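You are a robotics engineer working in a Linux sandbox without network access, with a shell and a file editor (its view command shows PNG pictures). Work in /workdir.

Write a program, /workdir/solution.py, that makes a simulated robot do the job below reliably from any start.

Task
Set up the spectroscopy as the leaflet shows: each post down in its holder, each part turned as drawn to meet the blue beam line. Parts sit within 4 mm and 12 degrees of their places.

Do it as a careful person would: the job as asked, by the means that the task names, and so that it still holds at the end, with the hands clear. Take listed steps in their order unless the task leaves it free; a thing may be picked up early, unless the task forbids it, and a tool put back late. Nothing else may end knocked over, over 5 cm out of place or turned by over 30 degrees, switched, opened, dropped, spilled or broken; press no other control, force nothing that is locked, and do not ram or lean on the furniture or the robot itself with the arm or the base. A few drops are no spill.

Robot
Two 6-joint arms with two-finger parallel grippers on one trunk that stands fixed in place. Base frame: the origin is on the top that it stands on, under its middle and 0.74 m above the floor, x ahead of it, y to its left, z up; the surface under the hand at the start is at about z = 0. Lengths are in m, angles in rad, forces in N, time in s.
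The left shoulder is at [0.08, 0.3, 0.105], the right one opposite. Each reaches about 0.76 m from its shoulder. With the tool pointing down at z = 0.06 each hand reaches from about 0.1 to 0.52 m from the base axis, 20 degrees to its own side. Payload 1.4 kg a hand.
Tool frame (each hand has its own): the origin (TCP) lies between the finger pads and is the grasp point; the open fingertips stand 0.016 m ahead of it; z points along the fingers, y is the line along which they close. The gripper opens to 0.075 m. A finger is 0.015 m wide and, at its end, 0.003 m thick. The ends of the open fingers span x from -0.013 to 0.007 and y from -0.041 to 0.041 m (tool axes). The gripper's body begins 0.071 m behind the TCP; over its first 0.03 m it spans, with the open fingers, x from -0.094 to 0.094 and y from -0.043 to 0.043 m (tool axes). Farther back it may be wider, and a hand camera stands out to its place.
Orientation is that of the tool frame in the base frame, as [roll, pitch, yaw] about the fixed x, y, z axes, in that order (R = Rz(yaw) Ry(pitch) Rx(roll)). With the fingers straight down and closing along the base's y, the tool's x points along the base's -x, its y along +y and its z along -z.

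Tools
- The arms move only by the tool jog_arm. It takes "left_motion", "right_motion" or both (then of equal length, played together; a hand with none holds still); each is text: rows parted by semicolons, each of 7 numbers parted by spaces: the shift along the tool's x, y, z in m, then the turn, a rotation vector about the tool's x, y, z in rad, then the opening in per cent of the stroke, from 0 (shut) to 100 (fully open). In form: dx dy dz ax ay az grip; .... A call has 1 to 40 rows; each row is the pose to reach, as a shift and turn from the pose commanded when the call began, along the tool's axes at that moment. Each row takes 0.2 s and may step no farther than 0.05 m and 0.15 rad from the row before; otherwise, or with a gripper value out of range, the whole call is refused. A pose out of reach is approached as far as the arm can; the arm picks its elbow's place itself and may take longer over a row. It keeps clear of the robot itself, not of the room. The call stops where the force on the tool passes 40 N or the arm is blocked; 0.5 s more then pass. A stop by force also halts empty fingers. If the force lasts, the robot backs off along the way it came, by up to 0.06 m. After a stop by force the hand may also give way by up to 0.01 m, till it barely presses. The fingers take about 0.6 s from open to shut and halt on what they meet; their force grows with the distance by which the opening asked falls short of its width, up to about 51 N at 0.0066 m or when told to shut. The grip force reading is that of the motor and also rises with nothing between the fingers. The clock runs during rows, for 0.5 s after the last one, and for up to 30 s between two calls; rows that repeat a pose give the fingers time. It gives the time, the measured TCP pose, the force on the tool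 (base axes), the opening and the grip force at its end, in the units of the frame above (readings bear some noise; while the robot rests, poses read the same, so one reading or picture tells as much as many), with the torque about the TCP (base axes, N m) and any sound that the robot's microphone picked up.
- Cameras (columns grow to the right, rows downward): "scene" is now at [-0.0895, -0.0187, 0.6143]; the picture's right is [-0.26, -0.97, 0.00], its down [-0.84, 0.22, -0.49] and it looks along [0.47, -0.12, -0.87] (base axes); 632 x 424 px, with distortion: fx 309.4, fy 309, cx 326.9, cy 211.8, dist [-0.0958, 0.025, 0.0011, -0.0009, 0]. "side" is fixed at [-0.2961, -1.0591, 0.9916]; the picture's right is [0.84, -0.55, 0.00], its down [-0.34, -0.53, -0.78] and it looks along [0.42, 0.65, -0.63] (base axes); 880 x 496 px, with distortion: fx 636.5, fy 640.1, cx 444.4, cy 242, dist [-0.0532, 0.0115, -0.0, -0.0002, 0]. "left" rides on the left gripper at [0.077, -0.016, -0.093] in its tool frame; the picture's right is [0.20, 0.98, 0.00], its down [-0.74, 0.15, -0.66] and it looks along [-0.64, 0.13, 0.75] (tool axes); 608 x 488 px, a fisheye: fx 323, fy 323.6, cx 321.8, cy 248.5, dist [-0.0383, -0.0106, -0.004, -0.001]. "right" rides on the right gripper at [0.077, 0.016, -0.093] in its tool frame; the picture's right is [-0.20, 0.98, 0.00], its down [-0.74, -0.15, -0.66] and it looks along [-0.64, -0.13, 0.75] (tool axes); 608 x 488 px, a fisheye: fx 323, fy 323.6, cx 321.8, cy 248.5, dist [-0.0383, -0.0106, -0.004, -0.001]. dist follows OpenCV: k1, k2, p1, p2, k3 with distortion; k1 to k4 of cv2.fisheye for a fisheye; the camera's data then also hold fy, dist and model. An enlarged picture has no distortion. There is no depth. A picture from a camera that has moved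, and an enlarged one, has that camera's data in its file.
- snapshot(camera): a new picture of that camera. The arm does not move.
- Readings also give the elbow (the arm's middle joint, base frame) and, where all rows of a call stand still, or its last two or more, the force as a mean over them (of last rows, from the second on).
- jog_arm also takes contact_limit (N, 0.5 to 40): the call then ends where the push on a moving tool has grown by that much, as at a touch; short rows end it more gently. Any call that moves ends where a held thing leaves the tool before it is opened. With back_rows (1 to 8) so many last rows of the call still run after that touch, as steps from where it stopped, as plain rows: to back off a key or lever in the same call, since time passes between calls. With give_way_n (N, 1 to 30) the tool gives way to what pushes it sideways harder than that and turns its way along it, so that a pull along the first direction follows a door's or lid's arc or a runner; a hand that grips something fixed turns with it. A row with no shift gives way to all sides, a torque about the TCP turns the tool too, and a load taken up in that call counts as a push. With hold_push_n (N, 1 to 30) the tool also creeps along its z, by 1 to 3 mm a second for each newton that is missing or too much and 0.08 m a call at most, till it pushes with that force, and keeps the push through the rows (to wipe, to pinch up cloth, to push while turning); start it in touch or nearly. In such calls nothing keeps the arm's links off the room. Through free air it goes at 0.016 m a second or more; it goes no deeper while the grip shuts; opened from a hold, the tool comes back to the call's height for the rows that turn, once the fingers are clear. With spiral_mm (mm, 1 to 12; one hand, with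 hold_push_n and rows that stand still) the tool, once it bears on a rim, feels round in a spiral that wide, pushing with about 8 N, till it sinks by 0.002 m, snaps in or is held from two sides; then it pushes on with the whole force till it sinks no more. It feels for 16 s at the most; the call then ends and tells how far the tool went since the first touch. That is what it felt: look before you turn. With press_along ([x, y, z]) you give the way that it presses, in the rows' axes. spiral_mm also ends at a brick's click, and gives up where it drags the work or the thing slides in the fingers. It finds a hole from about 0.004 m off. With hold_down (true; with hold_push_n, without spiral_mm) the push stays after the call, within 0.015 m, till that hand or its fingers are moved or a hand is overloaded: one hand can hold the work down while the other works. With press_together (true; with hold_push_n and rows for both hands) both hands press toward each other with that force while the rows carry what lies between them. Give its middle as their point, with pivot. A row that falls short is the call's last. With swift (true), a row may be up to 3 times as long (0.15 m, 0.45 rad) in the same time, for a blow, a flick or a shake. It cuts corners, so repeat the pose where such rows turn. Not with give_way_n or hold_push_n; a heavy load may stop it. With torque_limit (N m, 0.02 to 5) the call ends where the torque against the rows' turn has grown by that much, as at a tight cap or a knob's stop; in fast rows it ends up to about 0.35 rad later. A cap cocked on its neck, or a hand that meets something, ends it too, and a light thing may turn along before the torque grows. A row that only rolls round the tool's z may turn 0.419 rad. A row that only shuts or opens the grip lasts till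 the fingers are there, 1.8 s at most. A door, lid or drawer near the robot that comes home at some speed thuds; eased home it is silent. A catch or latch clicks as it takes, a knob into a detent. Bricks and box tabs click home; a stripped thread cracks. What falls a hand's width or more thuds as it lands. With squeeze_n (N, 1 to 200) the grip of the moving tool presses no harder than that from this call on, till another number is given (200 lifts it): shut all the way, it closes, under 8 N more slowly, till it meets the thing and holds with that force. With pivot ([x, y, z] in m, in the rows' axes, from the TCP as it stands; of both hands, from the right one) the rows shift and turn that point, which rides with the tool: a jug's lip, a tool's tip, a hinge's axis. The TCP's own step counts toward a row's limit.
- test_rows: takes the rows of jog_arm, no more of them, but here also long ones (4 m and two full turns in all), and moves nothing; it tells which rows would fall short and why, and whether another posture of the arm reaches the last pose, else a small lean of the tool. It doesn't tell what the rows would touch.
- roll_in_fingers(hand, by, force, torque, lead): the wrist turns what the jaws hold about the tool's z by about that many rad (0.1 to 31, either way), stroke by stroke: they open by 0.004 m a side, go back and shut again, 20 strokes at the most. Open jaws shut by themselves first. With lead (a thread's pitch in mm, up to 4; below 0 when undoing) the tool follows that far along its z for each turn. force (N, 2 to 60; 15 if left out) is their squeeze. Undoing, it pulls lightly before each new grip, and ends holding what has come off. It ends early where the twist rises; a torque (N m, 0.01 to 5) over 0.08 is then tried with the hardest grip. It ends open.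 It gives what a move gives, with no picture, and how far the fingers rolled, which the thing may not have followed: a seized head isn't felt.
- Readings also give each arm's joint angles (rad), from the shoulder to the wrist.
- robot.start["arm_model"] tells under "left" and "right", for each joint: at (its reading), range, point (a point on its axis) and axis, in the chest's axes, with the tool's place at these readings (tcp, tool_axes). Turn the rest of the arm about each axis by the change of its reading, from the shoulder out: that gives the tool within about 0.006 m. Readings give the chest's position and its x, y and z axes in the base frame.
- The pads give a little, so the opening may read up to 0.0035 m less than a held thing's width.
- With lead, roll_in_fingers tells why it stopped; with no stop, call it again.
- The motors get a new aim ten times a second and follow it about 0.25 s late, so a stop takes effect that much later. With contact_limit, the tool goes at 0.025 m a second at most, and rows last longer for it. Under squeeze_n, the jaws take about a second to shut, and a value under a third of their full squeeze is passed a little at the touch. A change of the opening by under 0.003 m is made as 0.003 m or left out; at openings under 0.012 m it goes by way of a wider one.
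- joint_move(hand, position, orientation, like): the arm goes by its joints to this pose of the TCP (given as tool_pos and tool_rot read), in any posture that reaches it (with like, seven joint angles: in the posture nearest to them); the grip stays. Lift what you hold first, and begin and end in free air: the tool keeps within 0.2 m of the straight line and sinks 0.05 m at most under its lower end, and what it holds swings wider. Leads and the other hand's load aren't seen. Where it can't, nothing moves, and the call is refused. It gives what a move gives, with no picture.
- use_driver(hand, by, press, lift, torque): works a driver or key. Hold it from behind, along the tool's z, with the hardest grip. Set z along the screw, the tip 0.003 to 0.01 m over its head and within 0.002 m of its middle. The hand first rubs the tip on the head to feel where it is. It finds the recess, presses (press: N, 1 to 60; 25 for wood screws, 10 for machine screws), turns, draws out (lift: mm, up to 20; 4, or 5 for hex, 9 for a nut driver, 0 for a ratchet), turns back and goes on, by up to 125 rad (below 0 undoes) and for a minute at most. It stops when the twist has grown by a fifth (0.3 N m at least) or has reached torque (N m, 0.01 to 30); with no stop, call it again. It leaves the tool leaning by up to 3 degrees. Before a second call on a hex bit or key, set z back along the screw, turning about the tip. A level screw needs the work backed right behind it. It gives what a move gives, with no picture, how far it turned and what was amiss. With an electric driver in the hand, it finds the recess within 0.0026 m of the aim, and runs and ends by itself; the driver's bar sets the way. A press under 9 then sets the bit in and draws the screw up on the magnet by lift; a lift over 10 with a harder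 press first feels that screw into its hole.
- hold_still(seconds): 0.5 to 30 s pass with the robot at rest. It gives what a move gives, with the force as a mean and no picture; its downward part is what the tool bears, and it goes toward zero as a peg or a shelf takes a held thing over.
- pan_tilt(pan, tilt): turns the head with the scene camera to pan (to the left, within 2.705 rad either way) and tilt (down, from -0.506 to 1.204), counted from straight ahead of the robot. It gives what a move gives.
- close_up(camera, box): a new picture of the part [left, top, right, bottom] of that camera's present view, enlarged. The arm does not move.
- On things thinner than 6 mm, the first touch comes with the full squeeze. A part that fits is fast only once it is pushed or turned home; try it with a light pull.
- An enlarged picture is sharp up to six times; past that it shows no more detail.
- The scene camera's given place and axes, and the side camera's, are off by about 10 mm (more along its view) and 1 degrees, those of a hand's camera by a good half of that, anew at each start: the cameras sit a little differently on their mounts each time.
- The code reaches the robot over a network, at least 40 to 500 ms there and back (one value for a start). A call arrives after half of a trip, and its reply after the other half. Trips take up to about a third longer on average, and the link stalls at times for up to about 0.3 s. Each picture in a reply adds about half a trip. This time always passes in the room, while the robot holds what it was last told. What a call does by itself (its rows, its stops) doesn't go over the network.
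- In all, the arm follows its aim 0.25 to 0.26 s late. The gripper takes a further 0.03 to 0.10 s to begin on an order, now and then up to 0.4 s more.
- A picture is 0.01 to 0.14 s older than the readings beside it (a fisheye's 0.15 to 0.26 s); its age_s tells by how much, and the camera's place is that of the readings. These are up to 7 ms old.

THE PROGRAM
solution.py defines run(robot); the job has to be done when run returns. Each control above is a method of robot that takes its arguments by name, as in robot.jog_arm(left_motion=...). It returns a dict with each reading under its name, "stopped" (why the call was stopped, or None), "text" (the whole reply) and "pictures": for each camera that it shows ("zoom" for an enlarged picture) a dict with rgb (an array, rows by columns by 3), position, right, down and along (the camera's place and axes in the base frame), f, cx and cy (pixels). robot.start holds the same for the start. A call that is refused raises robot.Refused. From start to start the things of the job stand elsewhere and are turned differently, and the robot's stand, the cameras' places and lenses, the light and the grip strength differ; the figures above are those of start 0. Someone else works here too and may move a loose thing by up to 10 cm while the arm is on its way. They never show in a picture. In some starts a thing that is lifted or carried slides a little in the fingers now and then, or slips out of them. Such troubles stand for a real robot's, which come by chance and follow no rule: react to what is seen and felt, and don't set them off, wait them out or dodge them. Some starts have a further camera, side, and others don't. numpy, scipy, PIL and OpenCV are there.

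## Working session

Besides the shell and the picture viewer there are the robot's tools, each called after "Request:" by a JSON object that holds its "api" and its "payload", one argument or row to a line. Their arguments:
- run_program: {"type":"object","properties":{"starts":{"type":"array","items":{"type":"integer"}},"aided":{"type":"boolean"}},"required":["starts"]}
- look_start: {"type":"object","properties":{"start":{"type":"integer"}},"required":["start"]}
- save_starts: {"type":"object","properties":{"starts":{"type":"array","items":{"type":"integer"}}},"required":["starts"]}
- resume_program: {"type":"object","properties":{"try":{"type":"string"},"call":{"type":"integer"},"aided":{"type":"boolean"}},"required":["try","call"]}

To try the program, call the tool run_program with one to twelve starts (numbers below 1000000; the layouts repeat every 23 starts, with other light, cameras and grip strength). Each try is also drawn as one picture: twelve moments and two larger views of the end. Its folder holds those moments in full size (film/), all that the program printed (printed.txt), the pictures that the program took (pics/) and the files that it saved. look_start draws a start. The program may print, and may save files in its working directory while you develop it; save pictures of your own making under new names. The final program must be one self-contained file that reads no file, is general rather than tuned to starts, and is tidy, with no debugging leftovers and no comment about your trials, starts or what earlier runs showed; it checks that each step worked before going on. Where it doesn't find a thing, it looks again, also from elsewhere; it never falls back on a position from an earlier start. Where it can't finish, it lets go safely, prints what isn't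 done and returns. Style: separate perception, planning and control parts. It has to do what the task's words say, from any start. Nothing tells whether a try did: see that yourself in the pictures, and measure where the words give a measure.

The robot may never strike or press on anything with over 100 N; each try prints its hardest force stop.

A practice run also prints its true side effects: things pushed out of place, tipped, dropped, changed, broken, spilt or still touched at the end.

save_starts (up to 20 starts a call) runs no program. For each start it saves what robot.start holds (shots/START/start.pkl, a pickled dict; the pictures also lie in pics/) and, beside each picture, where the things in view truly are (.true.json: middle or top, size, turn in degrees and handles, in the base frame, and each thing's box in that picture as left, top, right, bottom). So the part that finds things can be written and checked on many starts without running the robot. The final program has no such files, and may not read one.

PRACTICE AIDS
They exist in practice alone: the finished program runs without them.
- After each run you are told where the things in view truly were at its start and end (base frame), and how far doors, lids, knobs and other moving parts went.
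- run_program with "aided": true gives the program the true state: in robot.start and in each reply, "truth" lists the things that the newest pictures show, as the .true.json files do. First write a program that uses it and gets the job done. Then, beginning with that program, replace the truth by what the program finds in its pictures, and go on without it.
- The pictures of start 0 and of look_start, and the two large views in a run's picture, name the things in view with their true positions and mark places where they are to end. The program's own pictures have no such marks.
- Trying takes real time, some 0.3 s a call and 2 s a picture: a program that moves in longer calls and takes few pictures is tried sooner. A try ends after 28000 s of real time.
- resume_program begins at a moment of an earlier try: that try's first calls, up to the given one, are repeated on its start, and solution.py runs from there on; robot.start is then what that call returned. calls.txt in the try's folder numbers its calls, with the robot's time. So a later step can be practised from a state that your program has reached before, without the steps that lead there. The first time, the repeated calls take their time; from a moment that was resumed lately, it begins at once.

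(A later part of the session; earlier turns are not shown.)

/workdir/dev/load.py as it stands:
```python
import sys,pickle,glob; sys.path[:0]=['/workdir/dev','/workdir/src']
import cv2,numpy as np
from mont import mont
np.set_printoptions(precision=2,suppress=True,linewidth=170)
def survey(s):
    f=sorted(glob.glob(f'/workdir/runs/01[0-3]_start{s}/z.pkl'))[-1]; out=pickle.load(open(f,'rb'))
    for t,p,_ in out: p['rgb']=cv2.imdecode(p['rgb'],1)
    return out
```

```bash
cd /workdir; cat src/scout.py
```

```text
from goals import *
#--
# ======================================================================
# Control: moving about, and looking
# ======================================================================

HEAD_SWEEP = ((0.0, 0.0), (0.5, 0.32), (0.9, 0.64), (-0.5, -0.32), (-0.9, -0.64))
SEEN = 0.22


class Scout:
    """Takes the arms and the head round to build up and correct the picture of the table."""

    def __init__(self, robot):
        self.robot, self.head_error = robot, np.eye(4)
        self.arms = [Arm(robot, side) for side in ("left", "right")]
        self.world = World([arm.chain.base for arm in self.arms])
        self.random, self.missed = np.random.default_rng(1), set()

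    def other(self, arm):
        return self.arms[self.arms[0] is arm]

    def space(self, arm, ignored=(), carriers=()):
        return Space(self.world, arm, self.other(arm), ignored, carriers)

    def go(self, arm, q, carriers=()):
        """Takes an arm to the joint angles by a free path, with the other arm out of the way."""
        if q is not PARK:
            self.park(self.other(arm))
        for _ in range(3):
            if arm.travel(self.space(arm, carriers=carriers).route(q, self.random), calm=q is not PARK):
                arm.correction = np.eye(4)
                return
            arm.check_hold()
        raise Trouble("the arm was stopped on its way")

    def tour(self, arm, target, distances, count):
        """Takes the hand's camera to viewpoints round a target; yields at each one that it gets to."""
        postures = self.space(arm).viewpoints(target, distances, count, self.random)
        while postures:
            try:
                self.go(arm, postures.pop(np.argmin(np.abs(np.array(postures) - arm.q).max(1))))
            except Trouble as trouble:
                if isinstance(trouble, Lost):
                    raise
                continue
            yield self.look(arm, target) if arm.model.calibrated else arm.look()

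    def park(self, arm):
        if np.abs(arm.q - PARK).max() > 0.15:
            self.go(arm, PARK)

    def head_picture(self, points=None):
        """The scene camera's whole view, or the part of it that shows the points, enlarged."""
        if points is None:
            view = self.head_view = View(self.robot.snapshot(camera="scene")["pictures"]["scene"])
        else:
            pixels, size = self.head_view.project(points), np.array(self.head_view.size)
            half = size * np.clip((np.ptp(pixels, axis=0) / size).max(), 1 / 6, 0.99) / 2
            middle = np.clip((pixels.min(0) + pixels.max(0)) / 2, half, size - half)
            box = [int(value) for value in np.r_[middle - half, middle + half]]
            view = View(self.robot.close_up(camera="scene", box=box)["pictures"]["zoom"])
        view.pose = view.stated @ self.head_error
        return view

    def head_standpoint(self, area):
        """Whole and enlarged views of an area from the head, with the robot's own parts that block them."""
        for arm in self.arms:
            self.park(arm)
        views, corners = [], np.array([(a * 0.13, b * 0.19, z) for a in SIGNS for b in SIGNS for z in (0, 0.1)])
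        for pan, y in HEAD_SWEEP:
            if area[1][0] - 0.16 < y < area[1][1] + 0.16:
                self.robot.pan_tilt(pan=pan, tilt=1.0)
                views.append(self.head_picture())
                views += [self.head_picture(corners + (x, y, 0)) for x in (0.12, 0.34, 0.56)
                          if area[0][0] - 0.12 < x < area[0][1] + 0.12]
        return views, [np.concatenate([POLE_BALLS[:9]] + [arm.balls() for arm in self.arms])]

    def hand_standpoint(self, arm, view):
        return [view], arm.fingers() + [np.r_[POLE_BALLS, self.other(arm).balls(), arm_balls(arm.chain, arm.q)[:12]]]

    def find_board(self, views, blockers, turns, area):
        score, board = find_fixture(views, BOARD, "black", turns, area, 9 * MM, blockers, 0.02)
        if score < 0.25:
            raise Trouble("the breadboard was not found")
        return board

    def survey(self):
        """Finds the board, calibrates the cameras and the arms on it, and finds everything else."""
        for arm in self.arms:
            for corners in ([arm.q - np.eye(6)[1] * 0.5, PARK], [PARK], [PARK]):
                if arm.travel(corners, calm=False):
                    break
        head = views, blockers = self.head_standpoint(self.world.area)
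        calibration = calibrate_head(views, self.find_board(views[::4], blockers, spins(60), ((0.1, 0.52), (-0.48, 0.48))))
        if calibration is None:
            raise Trouble("the breadboard's dots were not found")
        self.head_error, board = calibration
        self.world.put_board(board)
        find_fixtures(self.world, views, blockers[0])
        find_missing(self.world, [head], [head], 0, self.world.area)
        standpoints = [head]
        for arm in sorted(self.arms, key=lambda arm: -np.linalg.norm(arm.chain.base - board[:3, 3])):
            standpoints += self.calibrate(arm)
        self.search(standpoints)
        self.world.trodden = [part.centre[:2] for part in self.world.parts]

    def calibrate(self, arm):
        """Looks at the board from several postures to learn the errors of an arm and its camera."""
        world, shots = self.world, []
        for _ in range(3):
            shots += [(view, arm.q) for view in self.tour(arm, world.board[:3, 3], (0.22, 0.32), 6)]
            if not shots:
                continue
            arm.model.camera = camera_from_fingers([shot[0] for shot in shots], arm.width, arm.model.stated_camera)
            arm.model.sightings = []
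            for view, q in shots:
                view.pose = arm.model.tool(q) @ arm.model.camera
                turns = [world.board[:3, :3] @ turn(Z * angle) for angle in np.arange(-0.15, 0.16, 0.05)]
                score, seen = find_fixture([view], BOARD, "black", turns, area_round(world.board[:3, 3], 0.055),
                                           8 * MM, arm.fingers(arm.model.tool(q)), 0.06)
                fit = fit_dots(view, seen) if score > 0.15 else None
                trace('calshot', score, fit)
                if fit:
                    arm.model.learn(q, world.board @ inverse(fit[0]), apply(world.board, fit[1]))
            if len(arm.model.sightings) >= 4:
                break
        else:
            raise Trouble(f"the {arm.side} arm could not be calibrated")
        trace('calibrated', arm)
        arm.model.calibrated = True
        for view, q in shots:
            view.pose = arm.model.tool(q) @ arm.model.camera
        return [([view], arm.fingers(arm.model.tool(q)) + [np.r_[POLE_BALLS, self.other(arm).balls(PARK)]]) for view, q in shots]

    def search(self, standpoints, near=()):
        """Looks for the missing parts: where they may be, then all over, and in more and more ways."""
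        world, hints, visited = self.world, [], []
        for thoroughness in (0, 1):
            hints += find_missing(world, standpoints[:1], standpoints, thoroughness, world.area)
        sweep = [(arm.chain.base + (x, out * np.sign(arm.chain.base[1]), 0.03), 0.2)
                 for arm in sorted(self.arms, key=lambda arm: -np.abs(arm.q - PARK).max())
                 for x, out in ((0.12, 0.0), (0.1, 0.2), (0.45, 0.15), (0.48, -0.15))]
        spots = [(point, 0.13) for point in near]
        while missing_kinds(world) and len(visited) < 20:
            hints = [(score, part) for score, part in hints if part.kind in dict(missing_kinds(world))
                     and all(np.linalg.norm(part.centre - spot) > 0.03 for spot in visited)]
            score, part = max(hints, key=lambda hint: hint[0], default=(0, None))
            if not spots and not sweep and score < 0.08:
                break
            spot, reach = (spots.pop() if spots else (part.centre, 0.04) if score > 0.08 + 0.02 * len(visited)
                           or not sweep else sweep.pop(0))
            visited.append(spot)
            arm = min(self.arms, key=lambda arm: np.linalg.norm(arm.chain.base - spot))
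            fresh = [self.hand_standpoint(arm, view) for view in self.tour(arm, spot, (0.17, 0.28), 2)]
            standpoints += fresh
            for thoroughness in range(2 + (reach < 0.15)):
                hints += find_missing(world, fresh, standpoints, thoroughness, area_round(spot, reach, world.area))
        find_missing(world, standpoints[:1] + standpoints[:0:-2], standpoints, 2, world.area)
        trace('world', self, standpoints)

    def find_again(self, gone):
        """Looks for a part that is not where it was, and for any other that has left its place with it."""
        world = self.world
        world.parts.remove(gone)
        head, doubted = self.head_standpoint(world.area), [gone]
        for part in [part for part in world.parts if not part.held]:
            share, weight, _ = credit(world, part, [head])
            if weight > 0.5 and share < 0.12:
                world.parts.remove(part)
                doubted.append(part)
        self.search([head], [part.centre * (1, 1, 0) + 0.03 * Z for part in doubted])
        for part in doubted[1:]:
            if part.kind in dict(missing_kinds(world)) and not overlaps(world, part, world.parts):
                world.parts.append(part)

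    def find_board_again(self):
        """Finds the board anew from the head; the parts on it have gone along."""
        world, before = self.world, self.world.board
        views, blockers = self.head_standpoint(area_round(before[:3, 3], 0.15))
        turns = [before[:3, :3] @ turn(Z * angle) for angle in np.arange(-0.8, 0.81, 0.1)]
        calibration = calibrate_head(views, self.find_board(views, blockers, turns, area_round(before[:3, 3], 0.13)))
        if calibration is None:
            raise Trouble("the breadboard's dots were not found")
        for part in self.on_board():
            part.pose = calibration[1] @ inverse(before) @ part.pose
        world.put_board(calibration[1])

    def on_board(self):
        back = inverse(self.world.board)
        return [part for part in self.world.parts
                if not part.held and np.all(np.abs(apply(back, part.centre)[:2]) < PLATE.high[:2])]

    def look(self, arm, point, learning=False):
        """A picture from the hand. Dots of the board near the point correct the hand's pose."""
        view, board = arm.look(), self.world.board
        near = np.linalg.norm((point - board[:3, 3])[:2]) < 0.2
        fit = fit_dots(view, board, 6 * MM, 5, (3 * MM, 0.004)) if near else None
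        if fit:
            camera = board @ inverse(fit[0])
            if learning:
                arm.model.learn(arm.q, camera, apply(board, fit[1]))
            trace('dots', arm, camera, point)
            arm.correction = camera @ inverse(arm.model.tool(arm.q) @ arm.model.camera)
            view.pose = camera
        view.on_dots = bool(fit)
        return view

    def check_board(self, arm, view):
        """Raises BoardMoved unless the holders are where they are expected in a picture from the hand."""
        things = self.world.things() + arm.fingers()
        sights = np.array([likeness(view, HOLDER, holder.pose, [thing for thing in things if thing is not holder])
                           for holder in self.world.holders])
        scores = sights[sights[:, 1] > 0.4, 0]
        trace('holders', view.on_dots, scores)
        if len(scores) > 1 and scores.max() < (0.15 if view.on_dots else 0.25):
            raise BoardMoved("the breadboard is not where it was")

    def inspect(self, arm, part, shift):
        """Fits a part and its neighbours anew from the hand. Where no dots tell the hand's pose, they do."""
        world, view = self.world, self.look(arm, part.centre)
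        blockers, settled = self.hand_standpoint(arm, view)[1], self.on_board()
        if part in settled:
            self.check_board(arm, view)
        near = [thing for thing in world.parts + world.stands if thing is part or thing not in settled
                and np.linalg.norm(thing.centre - part.centre) < 0.07 + thing.shape.radius + part.shape.radius]
        fits = {thing: refit(view, thing, world.things(but=[thing]) + blockers,
                             0.7 * MM if view.on_dots and thing in settled else shift) for thing in near}
        moves = [again.centre - thing.centre for thing, (score, in_sight, again) in fits.items()
                 if score > 0.3 and in_sight > 0.4]
        back = pose(-np.median(moves, axis=0) if moves and not view.on_dots else 0)
        trace('registered', back, len(moves))
        arm.correction, view.pose = back @ arm.correction, back @ view.pose
        for thing in sorted(set(near) - set(world.stands), key=lambda thing: thing is not part):
            score, in_sight, again = fits[thing]
            again.pose = back @ again.pose
            if score < 0.35 if thing is part else score < 0.1 and in_sight > 0.7:
                score, again = max((score, again), self.seek_nearby(view, thing, blockers), key=lambda find: find[0])
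            if thing is part or gap(again.pose, thing.pose)[0] > 0.01:
                trace('update', view, thing, again, score, in_sight)
            if score > (SEEN if thing is part else 0.3) and (thing is part or in_sight > 0.4):
                thing.pose, thing.information = again.pose, again.information
            elif thing is part or (score < 0.1 and in_sight > 0.7 and thing.kind not in self.missed):
                self.missed.add(thing.kind)
                raise Lost(thing, "is not where it was")

    def seek_nearby(self, view, part, blockers):
        """The best score of a part round where it was, lessened for being only one view's, and the part there."""
        world, finds = self.world, [(0.0, part)]
        world.parts.remove(part)
        for thoroughness in (0, 1):
            found = search_parts(world, [view], part.kind, 1, blockers, area_round(part.centre, 0.12), thoroughness)
            finds += [(0.85 * score, again) for score, again in found[:1] if score > 0.33 + 0.07 * thoroughness]
            if len(finds) > 1:
                break
        world.parts.append(part)
        return max(finds, key=lambda find: find[0])

    def review(self):
        """Looks at the parts on the board from several sides, and notes how each one stands."""
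        world = self.world
        arm = max(self.arms, key=lambda arm: min(np.abs(arm.q - PARK).max(), 0.2)
                  - np.linalg.norm(arm.chain.base - world.board[:3, 3]))
        standpoints = []
        for view in self.tour(arm, world.board[:3, 3] + 0.07 * Z, (0.19, 0.26), 4):
            self.check_board(arm, view)
            standpoints.append(self.hand_standpoint(arm, view))
        for part in self.on_board():
            part.information, part.seen_in = seated_information(part), None
            share, weight, again = credit(world, part, standpoints, 0.7 * MM)
            trace('review', part, again, share, weight)
            if weight > 1.5 and share < 0.12:
                return self.find_again(part)
            part.pose = again.pose
```

```bash
cd /workdir; cat src/hands.py; cat dev/tracer.py dev/wrapper.py dev/rp.py
```

```text
from scout import *
#--
# ======================================================================
# Control: picking up and putting down
# ======================================================================

def rings(radius, count):
    """Shifts to try: none, then rings of them, those along x first."""
    angles = [(ring, k * np.pi / (3 * ring) + back) for ring in range(1, count + 1) for k in range(3 * ring)
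              for back in (0, np.pi)]
    return np.array([(0, 0, 0)] + [ring * radius * np.array([np.cos(a), np.sin(a), 0]) for ring, a in angles])


# How deep each thing goes into its seat, and the shifts to try where it stands on the seat's rim.
POST_SEAT = HOLDER_TOP - HOLDER_FLOOR, rings(2.6 * MM, 2)
SEATS = {"cube": (5 * MM, rings(1.5 * MM, 1)), "cell": (10 * MM, np.outer([0, 3, -3], X) * MM),
         "jacket": (11 * MM, np.outer([0, 1, -1, 0, 2, -2, 3, -3], X) * MM)}


class Hands:
    def __init__(self, scout):
        self.scout, self.world, self.source = scout, scout.world, None

    def lookout(self, arm, part, grasp):
        """Joint angles near a grasp, with room to spare, from which the hand sees the part."""
        space, tool = self.scout.space(arm), part.pose @ grasp.tool
        backed, margins = arm.model.solve(np.array([tool @ pose(-Z * back) for back in (BACK, 0.06, 0.08)]))
        usable = (margins >= min(margins[0], 0.05)) & (np.abs(backed - backed[0]).max(1) < 0.6)
        options = np.array([lift(q, height) for q in backed[usable] for height in (0, 0.02, 0.04)
                            for lift in (space.hoisted, space.raised)])
        points = apply(part.pose, part.shape.hull_points)
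        merits = [arm.share_in_sight(q, points) - 0.2 * np.abs(q - backed[0]).max() for q in options]
        return options[np.argmax(ramp(space.clearance(options, grasp.opening), -0.02, 0.025) * 3 + merits)]

    def pick(self, arm, part, grasp, place):
        """Closes the fingers on a part, steering by the hand's camera."""
        scout, planned, name = self.scout, part.pose, part.kind.name
        arm.opening = grasp.opening
        scout.go(arm, self.lookout(arm, part, grasp))
        for shift, back in ((5 * MM, BACK), (1.5 * MM, 0.0)):
            scout.inspect(arm, part, shift)
            part.pose = nearest_twin(part, planned)
            target = part.pose @ grasp.tool
            distance, angle = gap(target, planned @ grasp.tool)
            if distance > 15 * MM or angle > 0.2:
                raise Changed(f"the {name} lies differently than planned for")
            q, margins = arm.solve(np.array([target @ pose(-Z * way) for way in np.linspace(0, BACK, 4)]))
            if margins.min() < 0 or scout.space(arm, [part], place.carriers).gaps(q, grasp.opening)[0].min() < 0.5 * MM:
                raise Trouble(f"there is no room for the fingers at the {name}")
            if not arm.permits(q[::-1]):
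                raise Trouble(f"the arm would come too near the robot at the {name}")
            if not arm.straight(target @ pose(-Z * back), 0.4 if back else 0.25):
                raise Trouble(f"the hand was stopped on its way to the {name}")
            arm.settle(target @ pose(-Z * back), PAD, 3 * MM if back else 1.2 * MM)
        hold = inverse(arm.tool) @ part.pose
        arm.grip(0.0, squeeze_n=part.kind.squeeze)
        trace('closed', arm, part, grasp, target)
        if abs(arm.width - grasp.width) > 5.5 * MM:
            self.let_go(arm, grasp)
            part.information = belief(part.pose, 4 * MM, 0.1)[1]
            raise Trouble(f"the fingers did not close on the {name} as they should")
        arm.take(part, grasp, squared(hold, grasp))
        self.source = place

    def lift(self, arm, place):
        """Draws the held part straight up out of its place, and checks that it came along."""
        in_bore = arm.held.kind.has_post and arm.held.pose[2, 2] > 0.95
        arm.straight(shifted(arm.tool, Z * place.lift), 0.2 if in_bore else 0.3, trembling=in_bore)
        self.check_in_hand(arm, self.scout.look(arm, place.pose[:3, 3]))

    def check_in_hand(self, arm, view):
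        """Measures how the part sits in the fingers, in which it may have slid."""
        arm.check_hold()
        part, tool = arm.held, arm.tool
        blockers, expected = self.world.things(but=[part]) + arm.fingers(), tool @ arm.first_hold
        steady = belief(expected, np.array([1.2, 0.5, 1.2]) * MM, (0.012, 0.015, 0.012), tool[:3, :3])
        where = fit_pose(view, part.shape, tool @ arm.hold, [steady], blockers, 3 * MM)[0]
        score = first = likeness(view, part.shape, where, blockers)[0]
        sliding = belief(expected, np.array([8, 1, 8]) * MM, (0.03, 0.3, 0.03), tool[:3, :3])
        starts = [expected]
        if score < 0.45:
            starts += [shifted(turned_about(expected, apply(tool, PAD), turn(tool[:3, 1] * angle)), -Z * drop)
                       for angle in (-0.4, -0.2, 0, 0.2, 0.4) for drop in (0, 8 * MM)]
        for start in starts:
            slid = fit_pose(view, part.shape, start, [sliding], blockers, 6 * MM)[0]
            slid_score = 0.9 * likeness(view, part.shape, slid, blockers)[0]
            if slid_score > max(score, 0.15):
                score, where, arm.first_hold = slid_score, slid, inverse(tool) @ slid
        trace('inhand', arm, view, where, first, score)
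        if score > 0.15:
            arm.hold = inverse(tool) @ where
        part.pose = tool @ arm.hold

    def watch(self, arm, place, learning=False):
        """Looks at the held part and at where it goes."""
        view = self.scout.look(arm, place.pose[:3, 3], learning)
        self.check_in_hand(arm, view)
        if place.final or place.holder is not None:
            self.scout.check_board(arm, view)
        if place.carriers and place.final:
            carrier = place.carriers[0]
            on_carrier = inverse(carrier.pose) @ place.pose
            carrier.information = seated_information(carrier)
            score, in_sight, again = refit(view, carrier, self.world.things(but=[carrier]) + arm.fingers(), 0.5 * MM)
            trace('update', view, carrier, again, score, in_sight)
            if score > SEEN:
                carrier.pose = again.pose
                place.pose = carrier.pose @ on_carrier

    def put(self, arm, place):
        """Takes the held part to a place and lowers it into it, feeling for the way in where it stands on a rim."""
        part, in_seat = arm.held, place.holder is not None or place.final
        depth, shifts = SEATS.get(part.kind.name, POST_SEAT) if in_seat else (0.0, np.zeros((1, 3)))

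        def tool_at(height, shift=0.0):
            return shifted(place.pose, Z * height + shift) @ inverse(arm.hold)

        q, margins = arm.model.solve(np.array([tool_at(place.lift), tool_at(0)]))
        if margins.min() < 0:
            raise Changed(f"the place is out of reach with the {part.kind.name} as it is held")
        self.scout.go(arm, q[0], place.carriers)
        self.watch(arm, place, learning=True)
        axes = turn(Z * heading(arm.tool if part.kind.has_post else place.pose))
        for number, shift in enumerate(shifts @ axes.T):
            above = depth + (3.5 * MM if in_seat else 7 * MM)
            far = gap(arm.tool, tool_at(above, shift))
            arm.straight(tool_at(above, shift))
            if number or far[1] > 0.04 or in_seat:
                self.watch(arm, place)
            arm.settle(tool_at(above, shift), arm.hold[:3, 3], 0.6 * MM)
            if self.lower(arm, place, max(depth - 10 * MM, -2.5 * MM), shift) < depth - 2.3 * MM or not in_seat:
                break
        else:
            arm.straight(tool_at(place.lift))
            raise Trouble(f"the {part.kind.name} did not go in")
        self.press_home(arm, place, shift)

    def lower(self, arm, place, height, shift=0.0):
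        """Aims the held part at a height over a place. Gives the height that it gets to."""
        arm.straight(shifted(place.pose, Z * height + shift) @ inverse(arm.hold), 0.15, touching=True, trembling=True)
        arm.check_hold()
        error = pose_error(arm.tool @ arm.hold, place.pose, np.zeros(3))
        trace('down', arm, height, error)
        return error[2]

    def press_home(self, arm, place, shift=0.0):
        """Lowers the held part till it bears on its place, and lets go."""
        part = arm.held
        for height in np.array([-2.5, -5.5, -8.5]) * MM:
            reached = self.lower(arm, place, height, shift)
            if height + 1.5 * MM < reached < 3 * MM:
                break
        seated = place.holder is not None or place.final
        part.pose = place.pose
        part.information = seated_information(part) if seated else belief(part.pose, 3 * MM, 0.05)[1]
        arm.follow([arm.q], touching=True, calm=False)
        self.let_go(arm, arm.grasp)

    def swing(self, arm, place, angle):
        """Turns the held part where it stands in its holder."""
        axis = place.pose[:3, 3]
        angle += wrap(heading(place.pose) - heading(arm.tool @ arm.hold) - angle)
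        turns = np.linspace(0, angle, int(abs(angle) / 0.15) + 2)[1:]
        if not arm.along([turned_about(arm.tool, axis, turn(Z * a)) for a in turns], 0.6, touching=True):
            arm.check_hold()
            place = Place(turned_about(place.pose, axis, turn(Z * (heading(arm.tool @ arm.hold) - heading(place.pose)))),
                          holder=place.holder)
        self.press_home(arm, place)

    def let_go(self, arm, grasp):
        arm.release()
        arm.grip(grasp.opening - 4 * MM)
        arm.back_off(BACK)

    def carry_out(self, part, transfer):
        """Makes one transfer and looks at what came of it."""
        arm = transfer.arm
        if arm.held is None:
            self.pick(arm, part, transfer.grasp, transfer.source)
            if transfer.swing is None:
                self.lift(arm, transfer.source)
        if transfer.swing is None:
            self.put(arm, transfer.target)
        else:
            self.swing(arm, transfer.target, transfer.swing)
        self.scout.inspect(arm, part, 1.5 * MM)


def squared(hold, grasp):
    """A part's pose in the tool frame, once the closing fingers have centred and aligned it."""
    pad = apply(hold @ grasp.tool, PAD)
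    hold = turned_about(hold, pad, turn_between((hold @ grasp.tool)[:3, 1], Y))
    return shifted(hold, -Y * pad[1])
"""dev logging behind the trace() hook; the log goes to log.txt in the run's folder"""
import time,pickle,os
from job import *
np.set_printoptions(precision=1,suppress=True,linewidth=200)
T0=time.time(); F=open('log.txt','w'); N=[0]; CLOCK=[0]; MOVES=[]
def log(*a): print('[%4.0f %4.0f]'%(time.time()-T0,CLOCK[0]),*a,file=F,flush=True)
def e6(e): return '%s %s'%(e[:3]*1e3,np.degrees(e[3:]))
def packed(view): p=view.__dict__; return {k:(cv2.imencode('.png',p[k])[1] if k=='rgb' else p[k]) for k in('rgb','size','focal','centre','lens','dist','stated','pose')}
def shot(view,things,tag,extra=None):
    N[0]+=1; name='v%03d_%s'%(N[0],tag.replace(' ',''))
    p=view.__dict__; pickle.dump(({k:(cv2.imencode('.png',p[k])[1] if k=='rgb' else p[k]) for k in('rgb','size','focal','centre','lens','dist','stated','pose')},[(k,w) for k,w in things],extra),open(name+'.pkl','wb')); return name
def dump_world(s,name):
    W=s.world; pickle.dump(dict(board=W.board,stands=[(STANDS.index(t.shape),t.pose) for t in W.stands],leaflet=[t.pose for t in W.leaflet],parts=[(p.kind.name,p.pose) for p in W.parts],models=[(a.model.errors,a.model.camera) for a in s.arms]),open(name,'wb'))
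def describe(t):
    T=t.target; return '%s%s w%d lean %d/%d %s'%(t.arm.side[0].upper(),'~' if t.swing is not None else '',t.grasp.width*1e3,*(np.degrees(np.arccos(-(p.pose@t.grasp.tool)[2,2])) for p in(t.source,T)),'goal' if T.final else 'H%d'%T.holder if T.holder is not None else 'table')
def hook(tag,*a):
    if tag=='move':
        arm,path,leads,r=a; start=arm.aim; pressing=False; arm.force=np.array(r[arm.side+'_force']); CLOCK[0]=r.get('time',0); want=arm.chain.forward(path[-1]); e=pose_error(arm.chain.forward(arm.q),want,np.zeros(3))
        MOVES.append((arm.side,start,arm.lead,np.array(path),np.array(leads),arm.q.copy(),arm.held is not None,arm.force,arm.width))
        bad=r['stopped'] or 'out of reach' in r['text']
        log('   mv',arm.side[0],len(path),'d %.1f'%(gap(arm.chain.forward(start),want)[0]*1e3),'err',e6(e),'F',arm.force,'w %.1f'%(arm.width*1e3),'P' if pressing else '',('!! %s | %s'%(r['stopped'],[l for l in r['text'].split('\n') if 'reach' in l or 'stop' in l.lower()])) if bad else '',[l for l in r['text'].split('\n') if 'sound' in l.lower() or 'heard' in l] or '')
    elif tag=='cand': log('  cand',a[0],a[1],'%.2f %.2f w%.1f'%a[2:5],a[5].centre*1e3)
    elif tag=='fixture': log('  fixture %.2f'%a[0],None if a[1] is None else a[1][:2,3]*1e3)
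    elif tag=='calshot': log('  calshot %.2f'%a[0],a[1] is not None)
    elif tag=='calibrated':
        m=a[0].model; log('calibrated',a[0].side,m.errors*1e3,(m.camera-m.stated_camera)[:3,3]*1e3)
        log('    res',np.array([np.linalg.norm(pose_error(m.tool(q)@m.camera,c,p)[:3]) for q,c,p in m.sightings])*1e3)
    elif tag=='world':
        s=a[0]
        if not os.path.exists('standpoints.pkl'): pickle.dump([([packed(v) for v in vs],[b if not isinstance(b,Thing) else (1 if b.shape is FINGERS[1] else -1,b.pose) for b in bs]) for vs,bs in a[1]],open('standpoints.pkl','wb'))
        dump_world(s,'world%d.pkl'%N[0]); log('world',len(s.world.stands),len(s.world.leaflet),[(k.name,c) for k,c in missing_kinds(s.world)])
        for p in s.world.parts: log('    ',p.kind.name,p.centre*1e3,p.pose[2,:3],round(np.degrees(heading(p.pose))))
    elif tag=='dots': arm,cam,point=a; log('  dots',e6(pose_error(cam,arm.tool@arm.model.camera,apply(inverse(cam),point))))
    elif tag=='update':
        v,p,g,sc,ins=a; log('  update',p.kind.name,'%.2f sight %.2f'%(sc,ins),e6(pose_error(g.pose,p.pose,p.shape.middle)),'at',g.centre*1e3,shot(v,[(p.kind.name,g.pose)],p.kind.name))
    elif tag=='closed': arm,p,g,t=a; log(' closed',p.kind.name,'width %.1f of %.1f'%(arm.width*1e3,g.width*1e3),e6(pose_error(arm.tool,t,PAD)))
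    elif tag=='inhand':
        arm,v,w,f,sc=a; log('  inhand %.2f %.2f'%(f,sc),e6(pose_error(inverse(arm.tool)@w,arm.hold,arm.held.shape.middle)),shot(v,[(arm.held.kind.name,w)],'held',(arm.tool,arm.width,arm.hold)))
    elif tag=='down': log(' down to %.1f'%(a[1]*1e3),e6(a[2]),'F',a[0].force)
    elif tag=='plan':
        log('PLAN',a[0],'%.1f'%a[1][0],', '.join(map(describe,a[1][1])))
    elif tag=='permits':
        if 'short' in a[0]: log('   refused',a[0][a[0].index('('):][:90])
    elif tag=='route':
        if a[1]>.001 or a[0]>16: log('   route',a[0],'lack %.1f'%(a[1]*1e3))
    elif tag=='registered':
        if np.abs(a[0][:3,3]).max()>0: log('  registered',a[0][:3,3]*1e3,a[1])
    elif tag=='holders': log('  holders',a[0],np.round(a[1]*100).astype(int))
    elif tag=='review': log('  review',a[0].kind.name,'%.2f w%.1f'%a[2:4],e6(pose_error(a[1].pose,a[0].pose,a[0].shape.middle)))
    else: log(tag,*a)
HOOK[0]=hook
def finish(): import resource; log('RSS',resource.getrusage(0).ru_maxrss//1024,'CPU',round(time.process_time())); pickle.dump(MOVES,open('moves.pkl','wb'))
import os; os.environ['OMP_NUM_THREADS']=os.environ['OPENBLAS_NUM_THREADS']='1'
import sys; sys.path[:0]=['/workdir/dev','/workdir/src']
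import tracer, job, builtins
def run(robot):
    job.print=lambda *a:(builtins.print(*a),tracer.log('PRINT',*a))
    tracer.pickle.dump({k:v for k,v in robot.start.items() if k!='pictures'},open('start.pkl','wb'))
    try: job.run(robot)
    finally: tracer.finish()
"""replay of saved surveys"""
from load import *
from goals import *
import time,os,json
from truth import truth
def unpack(p):
    v=View.__new__(View); v.__dict__.update(p); v.rgb=cv2.imdecode(p['rgb'],1); v.open,v.openings=np.full(v.rgb.shape[:2],255,np.uint8),0; return v
def sp(x): return [unpack(v) for v in x[0]],[b if not isinstance(b,tuple) else Thing(FINGERS[b[0]],b[1],halo=1.2*MM) for b in x[1]]
def folder(L):
    c=[f for f in glob.glob('/workdir/runs/0*_start*/standpoints.pkl') if int(f.split('start')[1].split('/')[0])%23==L]
    return os.path.dirname(sorted(c)[-1]) if c else None
def world_of(d,parts=True):
    w=pickle.load(open(d+'/world0.pkl','rb')); W=World([np.array([.06,.3,0]),np.array([.06,-.3,0])]); L=int(d.split('start')[1])%23
    class R: start=pickle.load(open(d+'/start.pkl' if os.path.exists(d+'/start.pkl') else f'/workdir/shots/{L}/start.pkl','rb'))
    R.start['pictures']=pickle.load(open(f'/workdir/shots/{L}/start.pkl','rb'))['pictures']
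    arms=[Arm(R,h) for h in('left','right')]; W=World([a.chain.base for a in arms])
    for a,(e,c) in zip(arms,w['models']): a.model.errors,a.model.camera=e,c; a.q=a.aim=PARK.copy()
    W.put_board(w['board']); W.stands=[Thing(STANDS[i],p) for i,p in w['stands']]; W.leaflet=[Thing(LEAFLET,p) for p in w['leaflet']]
    if parts: W.parts=[Thing(KINDS[n].shape,p,KINDS[n]) for n,p in w['parts']]; W.trodden=[p.centre[:2] for p in W.parts]
    return arms,W
def standpoints(d): return [sp(x) for x in pickle.load(open(d+'/standpoints.pkl','rb'))]
def extras(d): return [(a,p,[sp(x) for x in xs]) for a,p,xs in pickle.load(open(d+'/extra.pkl','rb'))] if os.path.exists(d+'/extra.pkl') else []
def kind_of(o): n=o['name']; return 'stand' if 'stand' in n or 'rest' in n else 'cube table' if 'table' in n else n.split()[-1]
def compare(W,L):
    T=[o for o in truth(L) if kind_of(o) in KINDS or kind_of(o)=='stand']; out=[]; mine=[(p.kind.name,p.centre) for p in W.parts]+[('stand',s.centre) for s in W.stands]
    for n,c in mine:
        o=min([o for o in T if kind_of(o)==n],key=lambda o:np.linalg.norm(c-o['centre']),default=None)
        if o is not None and np.linalg.norm(c-o['centre'])<.02: T.remove(o)
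        else: out.append('EXTRA %s %s'%(n,np.round(c*1e3)))
    return out+['MISSED %s %s'%(o['name'],np.round(np.array(o['centre'])*1e3)) for o in T]+['no leaflet']*(not W.leaflet)
if __name__=='__main__':
    import resource
    for L in map(int,sys.argv[1:]):
        d=folder(L); t=time.process_time(); arms,W=world_of(d); print(L,d[-11:],'was',compare(W,L)); W.parts=[]; S=standpoints(d)
        find_fixtures(W,S[0][0],S[0][1][0]); find_missing(W,S[:1],S[:1],0,W.area)
        H=[h for th in (0,1) for h in find_missing(W,S[:1],S[:13],th,W.area)]; print('   hints',[(p.kind.name,round(float(s),2),np.round(p.centre*1e3).tolist()) for s,p in sorted(H,key=lambda h:-h[0]) if p.kind in dict(missing_kinds(W))][:3])
        print('   now',compare(W,L),'%.0fs'%(time.process_time()-t),resource.getrusage(0).ru_maxrss//1024,'MB',flush=True)
```

```bash
cd /workdir; ls runs | tail; grep -v " mv \|cand\|calshot\|dots\|registered" runs/019_start53/log.txt | awk '/PLAN cube /{f=1} f' | head -90 | cut -c1-170
```

```text
018_start53
018_start54
018_start55
018_start56
018_start57
018_start58
018_start59
019_start49
019_start51
019_start53
[ 231  266] PLAN cube table 3.2 L w32 lean 0/0 goal
[ 239  279]   update cube table 0.70 sight 1.00 [0. 0. 0.] [-0.3 -0.1  0. ] at [133.3 645.3  36.2] v013_cubetable
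[ 241  282]   update cube table 0.68 sight 1.00 [0. 0. 0.] [-0.2  0.1 -0.1] at [133.3 645.3  36.2] v014_cubetable
[ 247  290]  closed cube table width 31.4 of 32.0 [-0.5 -0.2 -1.8] [-0.2 -0.1  0. ]
[ 251  293]   inhand 0.10 0.52 [-1.9 -0.5 11.7] [1.2 0.1 0.1] v015_held
[ 259  302]   inhand 0.58 0.58 [ 0.   0.1 -0.1] [-0.1 -0.1  0. ] v016_held
[ 259  302]   holders True [31 51 56 27 40 29 41]
[ 263  305]   inhand 0.59 0.59 [ 0.1  0.  -0.2] [-0.  -0.2 -0. ] v017_held
[ 263  305]   holders True [24 41 51 27 37 34 44]
[ 271  314]  down to 20.0 [ 0.8 -0.2 21.7] [-0.1 -0.4  0.4] F [ 0.4  0.2 -1.3]
[ 274  317]  down to -2.5 [ 0.9 -0.5  0.7] [-0.2 -0.4  0. ] F [1.1 0.5 0.5]
[ 279  322]   holders True [31 46 56 28 43 35 42]
[ 279  322]   update cube table 0.70 sight 0.86 [0.  0.2 0.8] [-0.2  0.   0.2] at [402.5 219.7  61.5] v018_cubetable
[ 279  322] step cube table True
[ 279  322] PLAN back mirror 11.1 R w50 lean 44/45 H3, L~ w50 lean 30/30 goal
[ 288  337]   update mirror 0.44 sight 0.99 [ 0.  -1.   0.9] [ 0.1 -0.6  0.3] at [562.2 -36.1  22.3] v019_mirror
[ 290  340]   update mirror 0.43 sight 1.00 [-0.4 -0.6  0.2] [ 0.  -0.1  0. ] at [561.7 -36.6  22.5] v020_mirror
[ 298  352]  closed mirror width 51.0 of 50.7 [ 0.1 -0.4  0.2] [ 0.3 -0.1  0. ]
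[ 302  355]   inhand 0.54 0.54 [-0.1  0.7 -0.1] [-0.4  0.   0.2] v021_held
[ 312  365]   inhand 0.51 0.51 [ 0.1 -0.   0.1] [ 0.1  0.1 -0. ] v022_held
[ 312  365]   holders True [50 46 46 44 52 74]
[ 316  368]   inhand 0.51 0.51 [ 0.   0.1 -0.1] [-0.  -0.1 -0.1] v023_held
[ 316  368]   holders True [53 45 46 44 56 79]
[ 326  378]  down to 20.0 [-1.5  0.1 21.7] [0.1 0.1 0.3] F [3.4 1.6 0.2]
[ 329  381]  down to -2.5 [-1.3  0.1  1.5] [ 0.4  0.5 -0. ] F [3.1 0.8 0.8]
[ 334  386]   holders True [53 72 47 42 46 53 81]
[ 334  386]   update mirror 0.45 sight 0.98 [-0.1  0.   1.1] [ 0.2  0.6 -0.2] at [415.8 139.7  75.3] v024_mirror
[ 335  386] PLAN back mirror 4.1 L~ w50 lean 29/30 goal
[ 343  401]   holders True [30 28]
[ 343  401]   update mirror 0.40 sight 0.92 [-0.2  0.1  0.7] [-0.1 -0.2  0.1] at [415.6 139.9  76. ] v025_mirror
[ 345  404]   holders True [32 25]
[ 345  404]   update mirror 0.40 sight 0.92 [0.  0.2 0. ] [-0.  -0.3  0.1] at [415.6 140.1  76. ] v026_mirror
[ 351  412]  closed mirror width 51.0 of 50.7 [ 0.   0.4 -0.6] [ 0.2  0.  -0.2]
[ 369  424]  down to -2.5 [-0.9  0.3  1.4] [ 0.  -0.1 -0.1] F [ 0.  -0.8  2.6]
[ 374  430]   holders True [26 46 33 42 18 31 23 43 68]
[ 374  430]   update mirror 0.40 sight 0.92 [0.2 0.8 1.4] [0.  0.2 0.9] at [420.9 139.2  75.6] v027_mirror
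[ 374  430] step back mirror True
[ 375  430] PLAN front mirror inf 
[ 375  430] step front mirror False
[ 376  430] PLAN detector 3.3 L w36 lean 14/15 goal
[ 381  438]   update detector 0.58 sight 1.00 [ 0.3 -0.9 -0.6] [0.  0.1 0.1] at [414.2  55.7  52.8] v028_detector
[ 384  441]   update detector 0.59 sight 1.00 [ 0.3  0.3 -0.9] [ 0.   0.1 -0. ] at [414.5  56.   51.9] v029_detector
[ 389  449]  closed detector width 35.6 of 36.0 [-0.2  0.2 -0.1] [0.  0.1 0.2]
[ 393  452]   inhand 0.55 0.55 [-0.3  0.  -0.4] [ 0.2 -0.1  0. ] v030_held
[ 400  458]   inhand 0.16 0.55 [4.3 0.  4.2] [-0.   4.1  0.2] v031_held
[ 400  458]   holders True [43 52 35 63 49 24 30]
[ 404  461]   inhand 0.58 0.58 [-0.4  0.  -0. ] [ 0.  -0.8  0. ] v032_held
[ 404  461]   holders True [41 43 43 46 29 23 26]
[ 413  471]  down to 20.0 [-0.6 -0.3 21.1] [ 0.1  0.  -0.2] F [-0.8  1.  -1.8]
[ 417  474]  down to -2.5 [ 1.7 -0.7  2.8] [-0.3 -0.9 -0.1] F [0.  0.  0.4]
[ 422  479]   holders True [58 58 44 44 46 24 28]
[ 422  479]   update detector 0.64 sight 0.83 [ 0.5 -0.2  0.9] [-0.1  0.6 -0.4] at [333.6 219.1  79.1] v033_detector
[ 422  479] step detector True
[ 422  479] PLAN cube 8.5 L w20 lean 0/0 goal
[ 427  486]   update cube 0.53 sight 1.00 [-2.8  3.3 -1.3] [-0.1  0.2  0.1] at [471.3 207.5   7.5] v034_cube
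[ 430  490]   update cube 0.57 sight 1.00 [-0.3  0.6 -0. ] [-0.1  0.4  0.1] at [470.9 208.1   7.4] v035_cube
[ 436  498]  closed cube width 19.6 of 20.0 [1.1 0.5 0.6] [-0.1 -0.2  0.3]
[ 440  501]   inhand 0.46 0.46 [ 0.6  0.6 -0.5] [0.1 0.2 0. ] v036_held
[ 445  505]   inhand 0.46 0.52 [ 3.5 -0.8 -4.3] [ 0.8  1.1 -0.2] v037_held
[ 445  505]   holders True [27 60 34 40 66]
[ 445  505]   update cube table 0.69 sight 0.65 [-0.1  0.  -0.3] [-0.1 -0.   0.2] at [402.4 219.7  61.2] v038_cubetable
[ 449  508]   inhand 0.54 0.54 [ 0.1  0.1 -0.1] [ 0.1 -0.  -0.1] v039_held
[ 449  508]   holders True [22 51 24 65]
[ 449  508]   update cube table 0.71 sight 0.49 [0.  0.  0.4] [-0.1 -0.  -0.2] at [402.4 219.7  61.6] v040_cubetable
[ 459  518]  down to -2.5 [ 1.  -0.9  3.1] [-0.5 -0.6 -0.1] F [-0.8  0.2  1.6]
[ 463  520]   inhand 0.54 0.54 [ 0.  -0.1 -0.1] [-0.1  0.   0.1] v041_held
[ 463  520]   holders True [24 42 25 64]
[ 463  520]   update cube table 0.66 sight 0.56 [-0.1 -0.   0.1] [-0.1 -0.  -0.3] at [402.3 219.7  61.8] v042_cubetable
[ 470  528]  down to -2.5 [-0.   0.8  6. ] [-0.3 -0.9 -0.1] F [0.5 0.7 4.4]
[ 473  530]   inhand 0.56 0.56 [-0.   0.1  0.1] [-0. -0. -0.] v043_held
[ 473  530]   holders True [23 41 25 62]
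[ 473  530]   update cube table 0.70 sight 0.50 [ 0.1 -0.  -0.3] [-0.1 -0.   0.1] at [402.4 219.6  61.5] v044_cubetable
[ 483  540]  down to -2.5 [ 1.4 -3.3  5.7] [-0.6 -0.8  0. ] F [ 1.7 -0.2  2.3]
[ 487  542]   inhand 0.56 0.56 [-0.1 -0.   0. ] [0. 0. 0.] v045_held
[ 487  542]   holders True [24 46 26 64]
[ 487  542]   update cube table 0.67 sight 0.51 [0.  0.1 0.1] [-0.1 -0.   0.2] at [402.4 219.8  61.6] v046_cubetable
[ 497  552]  down to -2.5 [0.4 0.6 6.3] [-0.6 -1.2  0.1] F [1.5 0.  3.8]
[ 501  554]   inhand 0.56 0.56 [ 0.1  0.  -0.1] [ 0.  -0.1 -0. ] v047_held
[ 501  554]   holders True [16 23 41 29 64]
[ 501  554]   update cube table 0.73 sight 0.51 [-0.  -0.  -0.1] [-0.   0.   0.1] at [402.4 219.7  61.5] v048_cubetable
[ 504  557]  down to -2.5 [ 3.5 -1.8  5.5] [-0.6 -1.3  0.1] F [-2.8 -0.2  0.8]
[ 508  559]   inhand 0.55 0.55 [ 0. -0. -0.] [-0. -0.  0.] v049_held
[ 508  559]   holders True [23 44 26 58]
[ 508  559]   update cube table 0.67 sight 0.53 [-0.1 -0.1  0.1] [-0.  -0.1 -0. ] at [402.3 219.6  61.5] v050_cubetable
[ 519  569]  down to -2.5 [ 0.1 -1.5  3.5] [-0.3 -0.8  0. ] F [0.1 0.4 2.2]
[ 523  571]   inhand 0.56 0.56 [-0.   0.1  0. ] [-0. -0. -0.] v051_held
[ 523  571]   holders True [19 24 49 25 66]
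[ 523  571]   update cube table 0.71 sight 0.49 [ 0.2 -0.   0.1] [-0.1  0.1  0.1] at [402.5 219.6  61.6] v052_cubetable
[ 531  578]  down to -2.5 [2.6 0.2 5.7] [-0.2 -0.9 -0.2] F [-0.6 -0.1  3.1]
[ 534  582] PRINT the cube did not go in
```

```bash
cd /workdir; ls pics/ dev/pics 2>/dev/null | head -50; grep -n "PLAN\|PRINT\|refused" runs/019_start49/log.txt | cut -c1-170; cat dev/t6.py dev/why.py dev/vw.py dev/truth.py
```

```text
pics/:
a.png
f.png
63:[  98  107] PLAN end mirror 10.0 L w50 lean 29/60 H0, L~ w40 lean 15/15 goal
100:[ 149  166] PLAN end mirror 2.6 L~ w40 lean 14/15 goal
125:[ 180  200] PLAN cradle 3.3 L w36 lean 0/0 goal
162:[ 225  247] PLAN cube table 3.3 L w32 lean 14/15 goal
331:[ 457  464] PRINT the cube table did not go in
332:[ 457  464] PLAN cube table 3.1 L w32 lean 15/15 goal
359:[ 490  491] PLAN back mirror 18.7 R w50 lean 15/15 table, R w50 lean 30/60 H3, L~ w50 lean 15/15 goal
389:[ 533  542] PLAN back mirror 9.1 R w50 lean 29/60 H3, L~ w50 lean 15/15 goal
425:[ 581  595] PLAN back mirror 2.8 L~ w50 lean 14/15 goal
449:[ 610  630] PLAN back mirror 2.7 L~ w50 lean 15/15 goal
472:[ 630  651] PLAN front mirror 16.7 R w50 lean 29/30 table, R w50 lean 30/60 H4, R~ w44 lean 15/15 goal
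503:[ 672  701] PLAN front mirror 10.1 R w50 lean 29/60 H4, R~ w44 lean 15/15 goal
537:[ 718  748] PLAN front mirror 3.2 R~ w44 lean 15/15 goal
561:[ 758  781] PLAN detector 3.3 R w36 lean 15/15 goal
595:[ 798  821] PLAN cube 5.7 R w20 lean 14/14 goal
632:[ 840  865] PLAN cell 6.6 R w25 lean 14/15 goal
670:[ 885  914] PLAN iris 3.8 R w10 lean 14/15 goal
705:[ 932  959] PLAN waveplate 3.8 L w15 lean 29/30 goal
745:[ 989 1011] PLAN collimator 4.0 L w34 lean 14/15 goal
783:[1043 1064] PLAN jacket 10.8 R w53 lean 30/30 table, R w35 lean 30/30 goal
811:[1081 1110] PLAN jacket 4.2 R w35 lean 14/15 goal
876:[1157 1190] PRINT All parts are set up.
"""offline planner test on the true layouts"""
from load import *
from goals import *
from truth import truth
from why import why
import time,os
class R: pass
def layout(s,rng):
    st=pickle.load(open(f'/workdir/shots/{s}/start.pkl','rb')); r=R(); r.start=st; arms=[Arm(r,h) for h in('left','right')]
    for a in arms: a.q=a.aim=PARK.copy()
    W=World([a.chain.base for a in arms]); T=truth(s); v=View(st['pictures']['scene'])
    for o in T:
        c=np.array(o['centre']); Rz=turn(Z*np.radians(o['yaw'])); n=o['name']
        if 'board' in n: W.put_board(pose(c*(1,1,0),Rz))
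        elif 'stand' in n or 'rest' in n: W.stands.append(Thing(STANDS[2 if 'rest' in n else 0 if o['size'][1]>.15 else 1],pose(c*(1,1,0),Rz)))
        elif 'leaflet' not in n:
            k=KINDS['cube table' if 'table' in n else n.split()[-1]]
            if k.name=='mirror' and o['tilt']>20: Rz=turn(Z*rng.uniform(0,7))@k.usual_rests[0]
            W.parts.append(Thing(k.shape,pose(c-Rz@k.shape.middle,Rz),k))
    y={13:-.2,9:-.43,17:-.33,18:.28,12:.0}.get(s)
    if y is None: y=find_fixture([v],LEAFLET,None,[turn(Z*a) for a in np.arange(-.3,.31,.05)],((0.47,0.7),(-0.55,0.55)),9*MM,[],0.02)[1][1,3]
    W.leaflet=[Thing(LEAFLET,pose((0.47 if s==19 else .515,y,0)))]
    W.trodden=[p.centre[:2] for p in W.parts]
    return arms,W
def describe(t):
    T=t.target; return '%s%s w%d lean %d/%d %s'%(t.arm.side[0].upper(),'~' if t.swing is not None else '',t.grasp.width*1e3,*(np.degrees(np.arccos(-(p.pose@t.grasp.tool)[2,2])) for p in(t.source,T)),'goal' if T.final else 'H%d'%T.holder if T.holder is not None else 'table')
if __name__=='__main__':
    rng=np.random.default_rng(int(os.environ.get('SEED',0)))
    for s in [int(a) for a in sys.argv[1:]] or range(23):
        arms,W=layout(s,rng); placed={}; t0=time.time(); n=0; out=[]
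        def space_of(arm,ignored=(),carriers=()): return Space(W,arm,[a for a in arms if a is not arm][0].balls(),ignored,carriers)
        for step in STEPS:
            best=(np.inf,[],None)
            for effort in (1,2):
                for p in W.parts:
                    if p.kind.name==step[1] and p not in placed.values():
                        c,ch=Planner(W,arms,space_of,p,{}).plan(goals_of(W,step,placed),effort=effort)
                        if c<best[0] or best[2] is None: best=(c,ch,p)
                if best[0]<13: break
            c,ch,p=best; n+=len(ch)
            if not ch:
                print('  ',s,step[0],p.centre); why(W,arms,space_of,p,Place(p.pose,carriers=[x for x in W.stands if x.shape is STANDS[2]]),2)
                P=Planner(W,arms,space_of,p,{})
                if np.isfinite(P.start(()).lifted).any():
                    for g in goals_of(W,step,placed): print('     goal'); why(W,arms,space_of,p,g,1)
            elif c>float(os.environ.get('SHOW',99)): out.append('   %s %.1f: %s'%(step[0],c,', '.join(map(describe,ch))))
            p.pose=ch[-1].target.pose if ch else goals_of(W,step,placed)[0].pose; placed[step[0]]=p
        print(s,'transfers',n,'%.0fs'%(time.time()-t0)); out and print('\n'.join(out),flush=True)
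from goals import *
def nm(W,t):
    return t.kind.name if t.kind else 'plate' if t is W.plate else 'holder' if t in W.holders else 'stand' if t in W.stands else 'leaflet' if t in W.leaflet else 'foot'
def culprit(W,sp,q,opening):
    all_=sp.things; sp.things=[]; base=sp.clearance(q,opening).min(); out=[(base,'bounds/table/self')]
    for t in all_:
        sp.things=[t]; c=sp.clearance(q,opening).min()
        if c<base-1e-6: out.append((c,nm(W,t)))
    sp.things=all_; return ' '.join('%s %.0f'%(n,c*1e3) for c,n in sorted(out)[:2])
def why(W,arms,space_of,p,place,top=3):
    rows=[]
    for a in arms:
        sp=space_of(a,[p],place.carriers)
        for g in grasps_of(p.kind):
            T=place.pose@g.tool; q,m=a.model.solve(np.array([T,T@pose(-Z*BACK),shifted(T,Z*place.lift)]))
            if m.min()>-0.15 and T[2,2]<-0.07:
                c=sp.clearance(q,g.opening); rows.append((min(c.min()/.003,1+(m.min()-.03)/.03),a,g,T,q,m,c,sp))
    for _,a,g,T,q,m,c,sp in sorted(rows,key=lambda r:-r[0])[:top]: print('      ',a.side,int(g.width*1e3),T[:3,2],'m',m,'c',(c*1e3).round(),culprit(W,sp,q,g.opening))
"""python vw.py run n1 n2 ...: crops of saved hand views with the fitted edges"""
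from load import *
from goals import *
def loadv(run,n):
    f=glob.glob(f'/workdir/runs/{run}*/v{n:03d}_*.pkl') if not str(run).endswith('.pkl') else [run]
    d,things,extra=pickle.load(open(f[0],'rb')); v=View.__new__(View); v.__dict__.update(d); v.rgb=cv2.imdecode(d['rgb'],1)
    v.open,v.openings=np.full(v.rgb.shape[:2],255,np.uint8),0; return v,things,extra
def loadw(run):
    d=pickle.load(open(sorted(glob.glob(f'/workdir/runs/{run}*/world*.pkl'),key=lambda f:int(f.split('world')[-1][:-4]))[0],'rb')); W=World([np.array([.06,.3,0]),np.array([.06,-.3,0])]); W.put_board(d['board'])
    W.stands=[Thing(STANDS[k],p) for k,p in d['stands']]; W.leaflet=[Thing(LEAFLET,p) for p in d['leaflet']]; W.parts=[Thing(KINDS[k].shape,p,KINDS[k]) for k,p in d['parts']]; W.trodden=[p.centre[:2] for p in W.parts]; W.models=d['models']; return W
def crop(v,things,size=420,pad=1.25,extra=(),gain=1.0,text=''):
    sh,w=things[0]; px=v.project(apply(w,sh.corners)); m=(px.min(0)+px.max(0))/2; h=np.ptp(px,axis=0).max()/2*pad; s=size/(2*h)
    A=np.array([[s,0,-s*(m[0]-h)],[0,s,-s*(m[1]-h)]]); im=cv2.warpAffine(v.rgb[...,::-1],A,(size,size),flags=cv2.INTER_CUBIC); im=np.clip(255*(im/255.)**(1/gain),0,255).astype(np.uint8)
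    for k,(sh,w) in enumerate(list(things)+list(extra)):
        n,_=sh.seen_edges(apply(inverse(w),v.pose[:3,3]))
        for p in v.project(apply(w,sh.edge[n]))@A[:,:2].T+A[:,2]: cv2.circle(im,tuple(np.clip(p*8,-1e5,1e5).round().astype(int).tolist()),7,[(0,255,0),(255,255,0),(255,0,255)][min(k,2)],-1,cv2.LINE_AA,3)
    cv2.putText(im,text,(4,16),0,.5,(0,255,255),1); return im
if __name__=='__main__':
    import os
    ims=[]
    for n in map(int,sys.argv[2:]):
        v,t,e=loadv(sys.argv[1],n); ims.append(crop(v,[(KINDS[k].shape,w) for k,w in t],pad=float(os.environ.get('PAD',1.3)),gain=float(os.environ.get('GAIN',1.3)),text=str(n)))
    mont(ims,'/workdir/pics/a.png',min(3,len(ims)))
import json,glob
def truth(s):
    out=[]
    for c in ['scene','side','left','right']:
        try: t=json.load(open(f'/workdir/shots/{s}/pics/000_{c}.true.json'))['things']
        except: continue
        for o in t:
            if not any(o['name']==p['name'] and o['centre']==p['centre'] for p in out): out.append(o)
    return out
```

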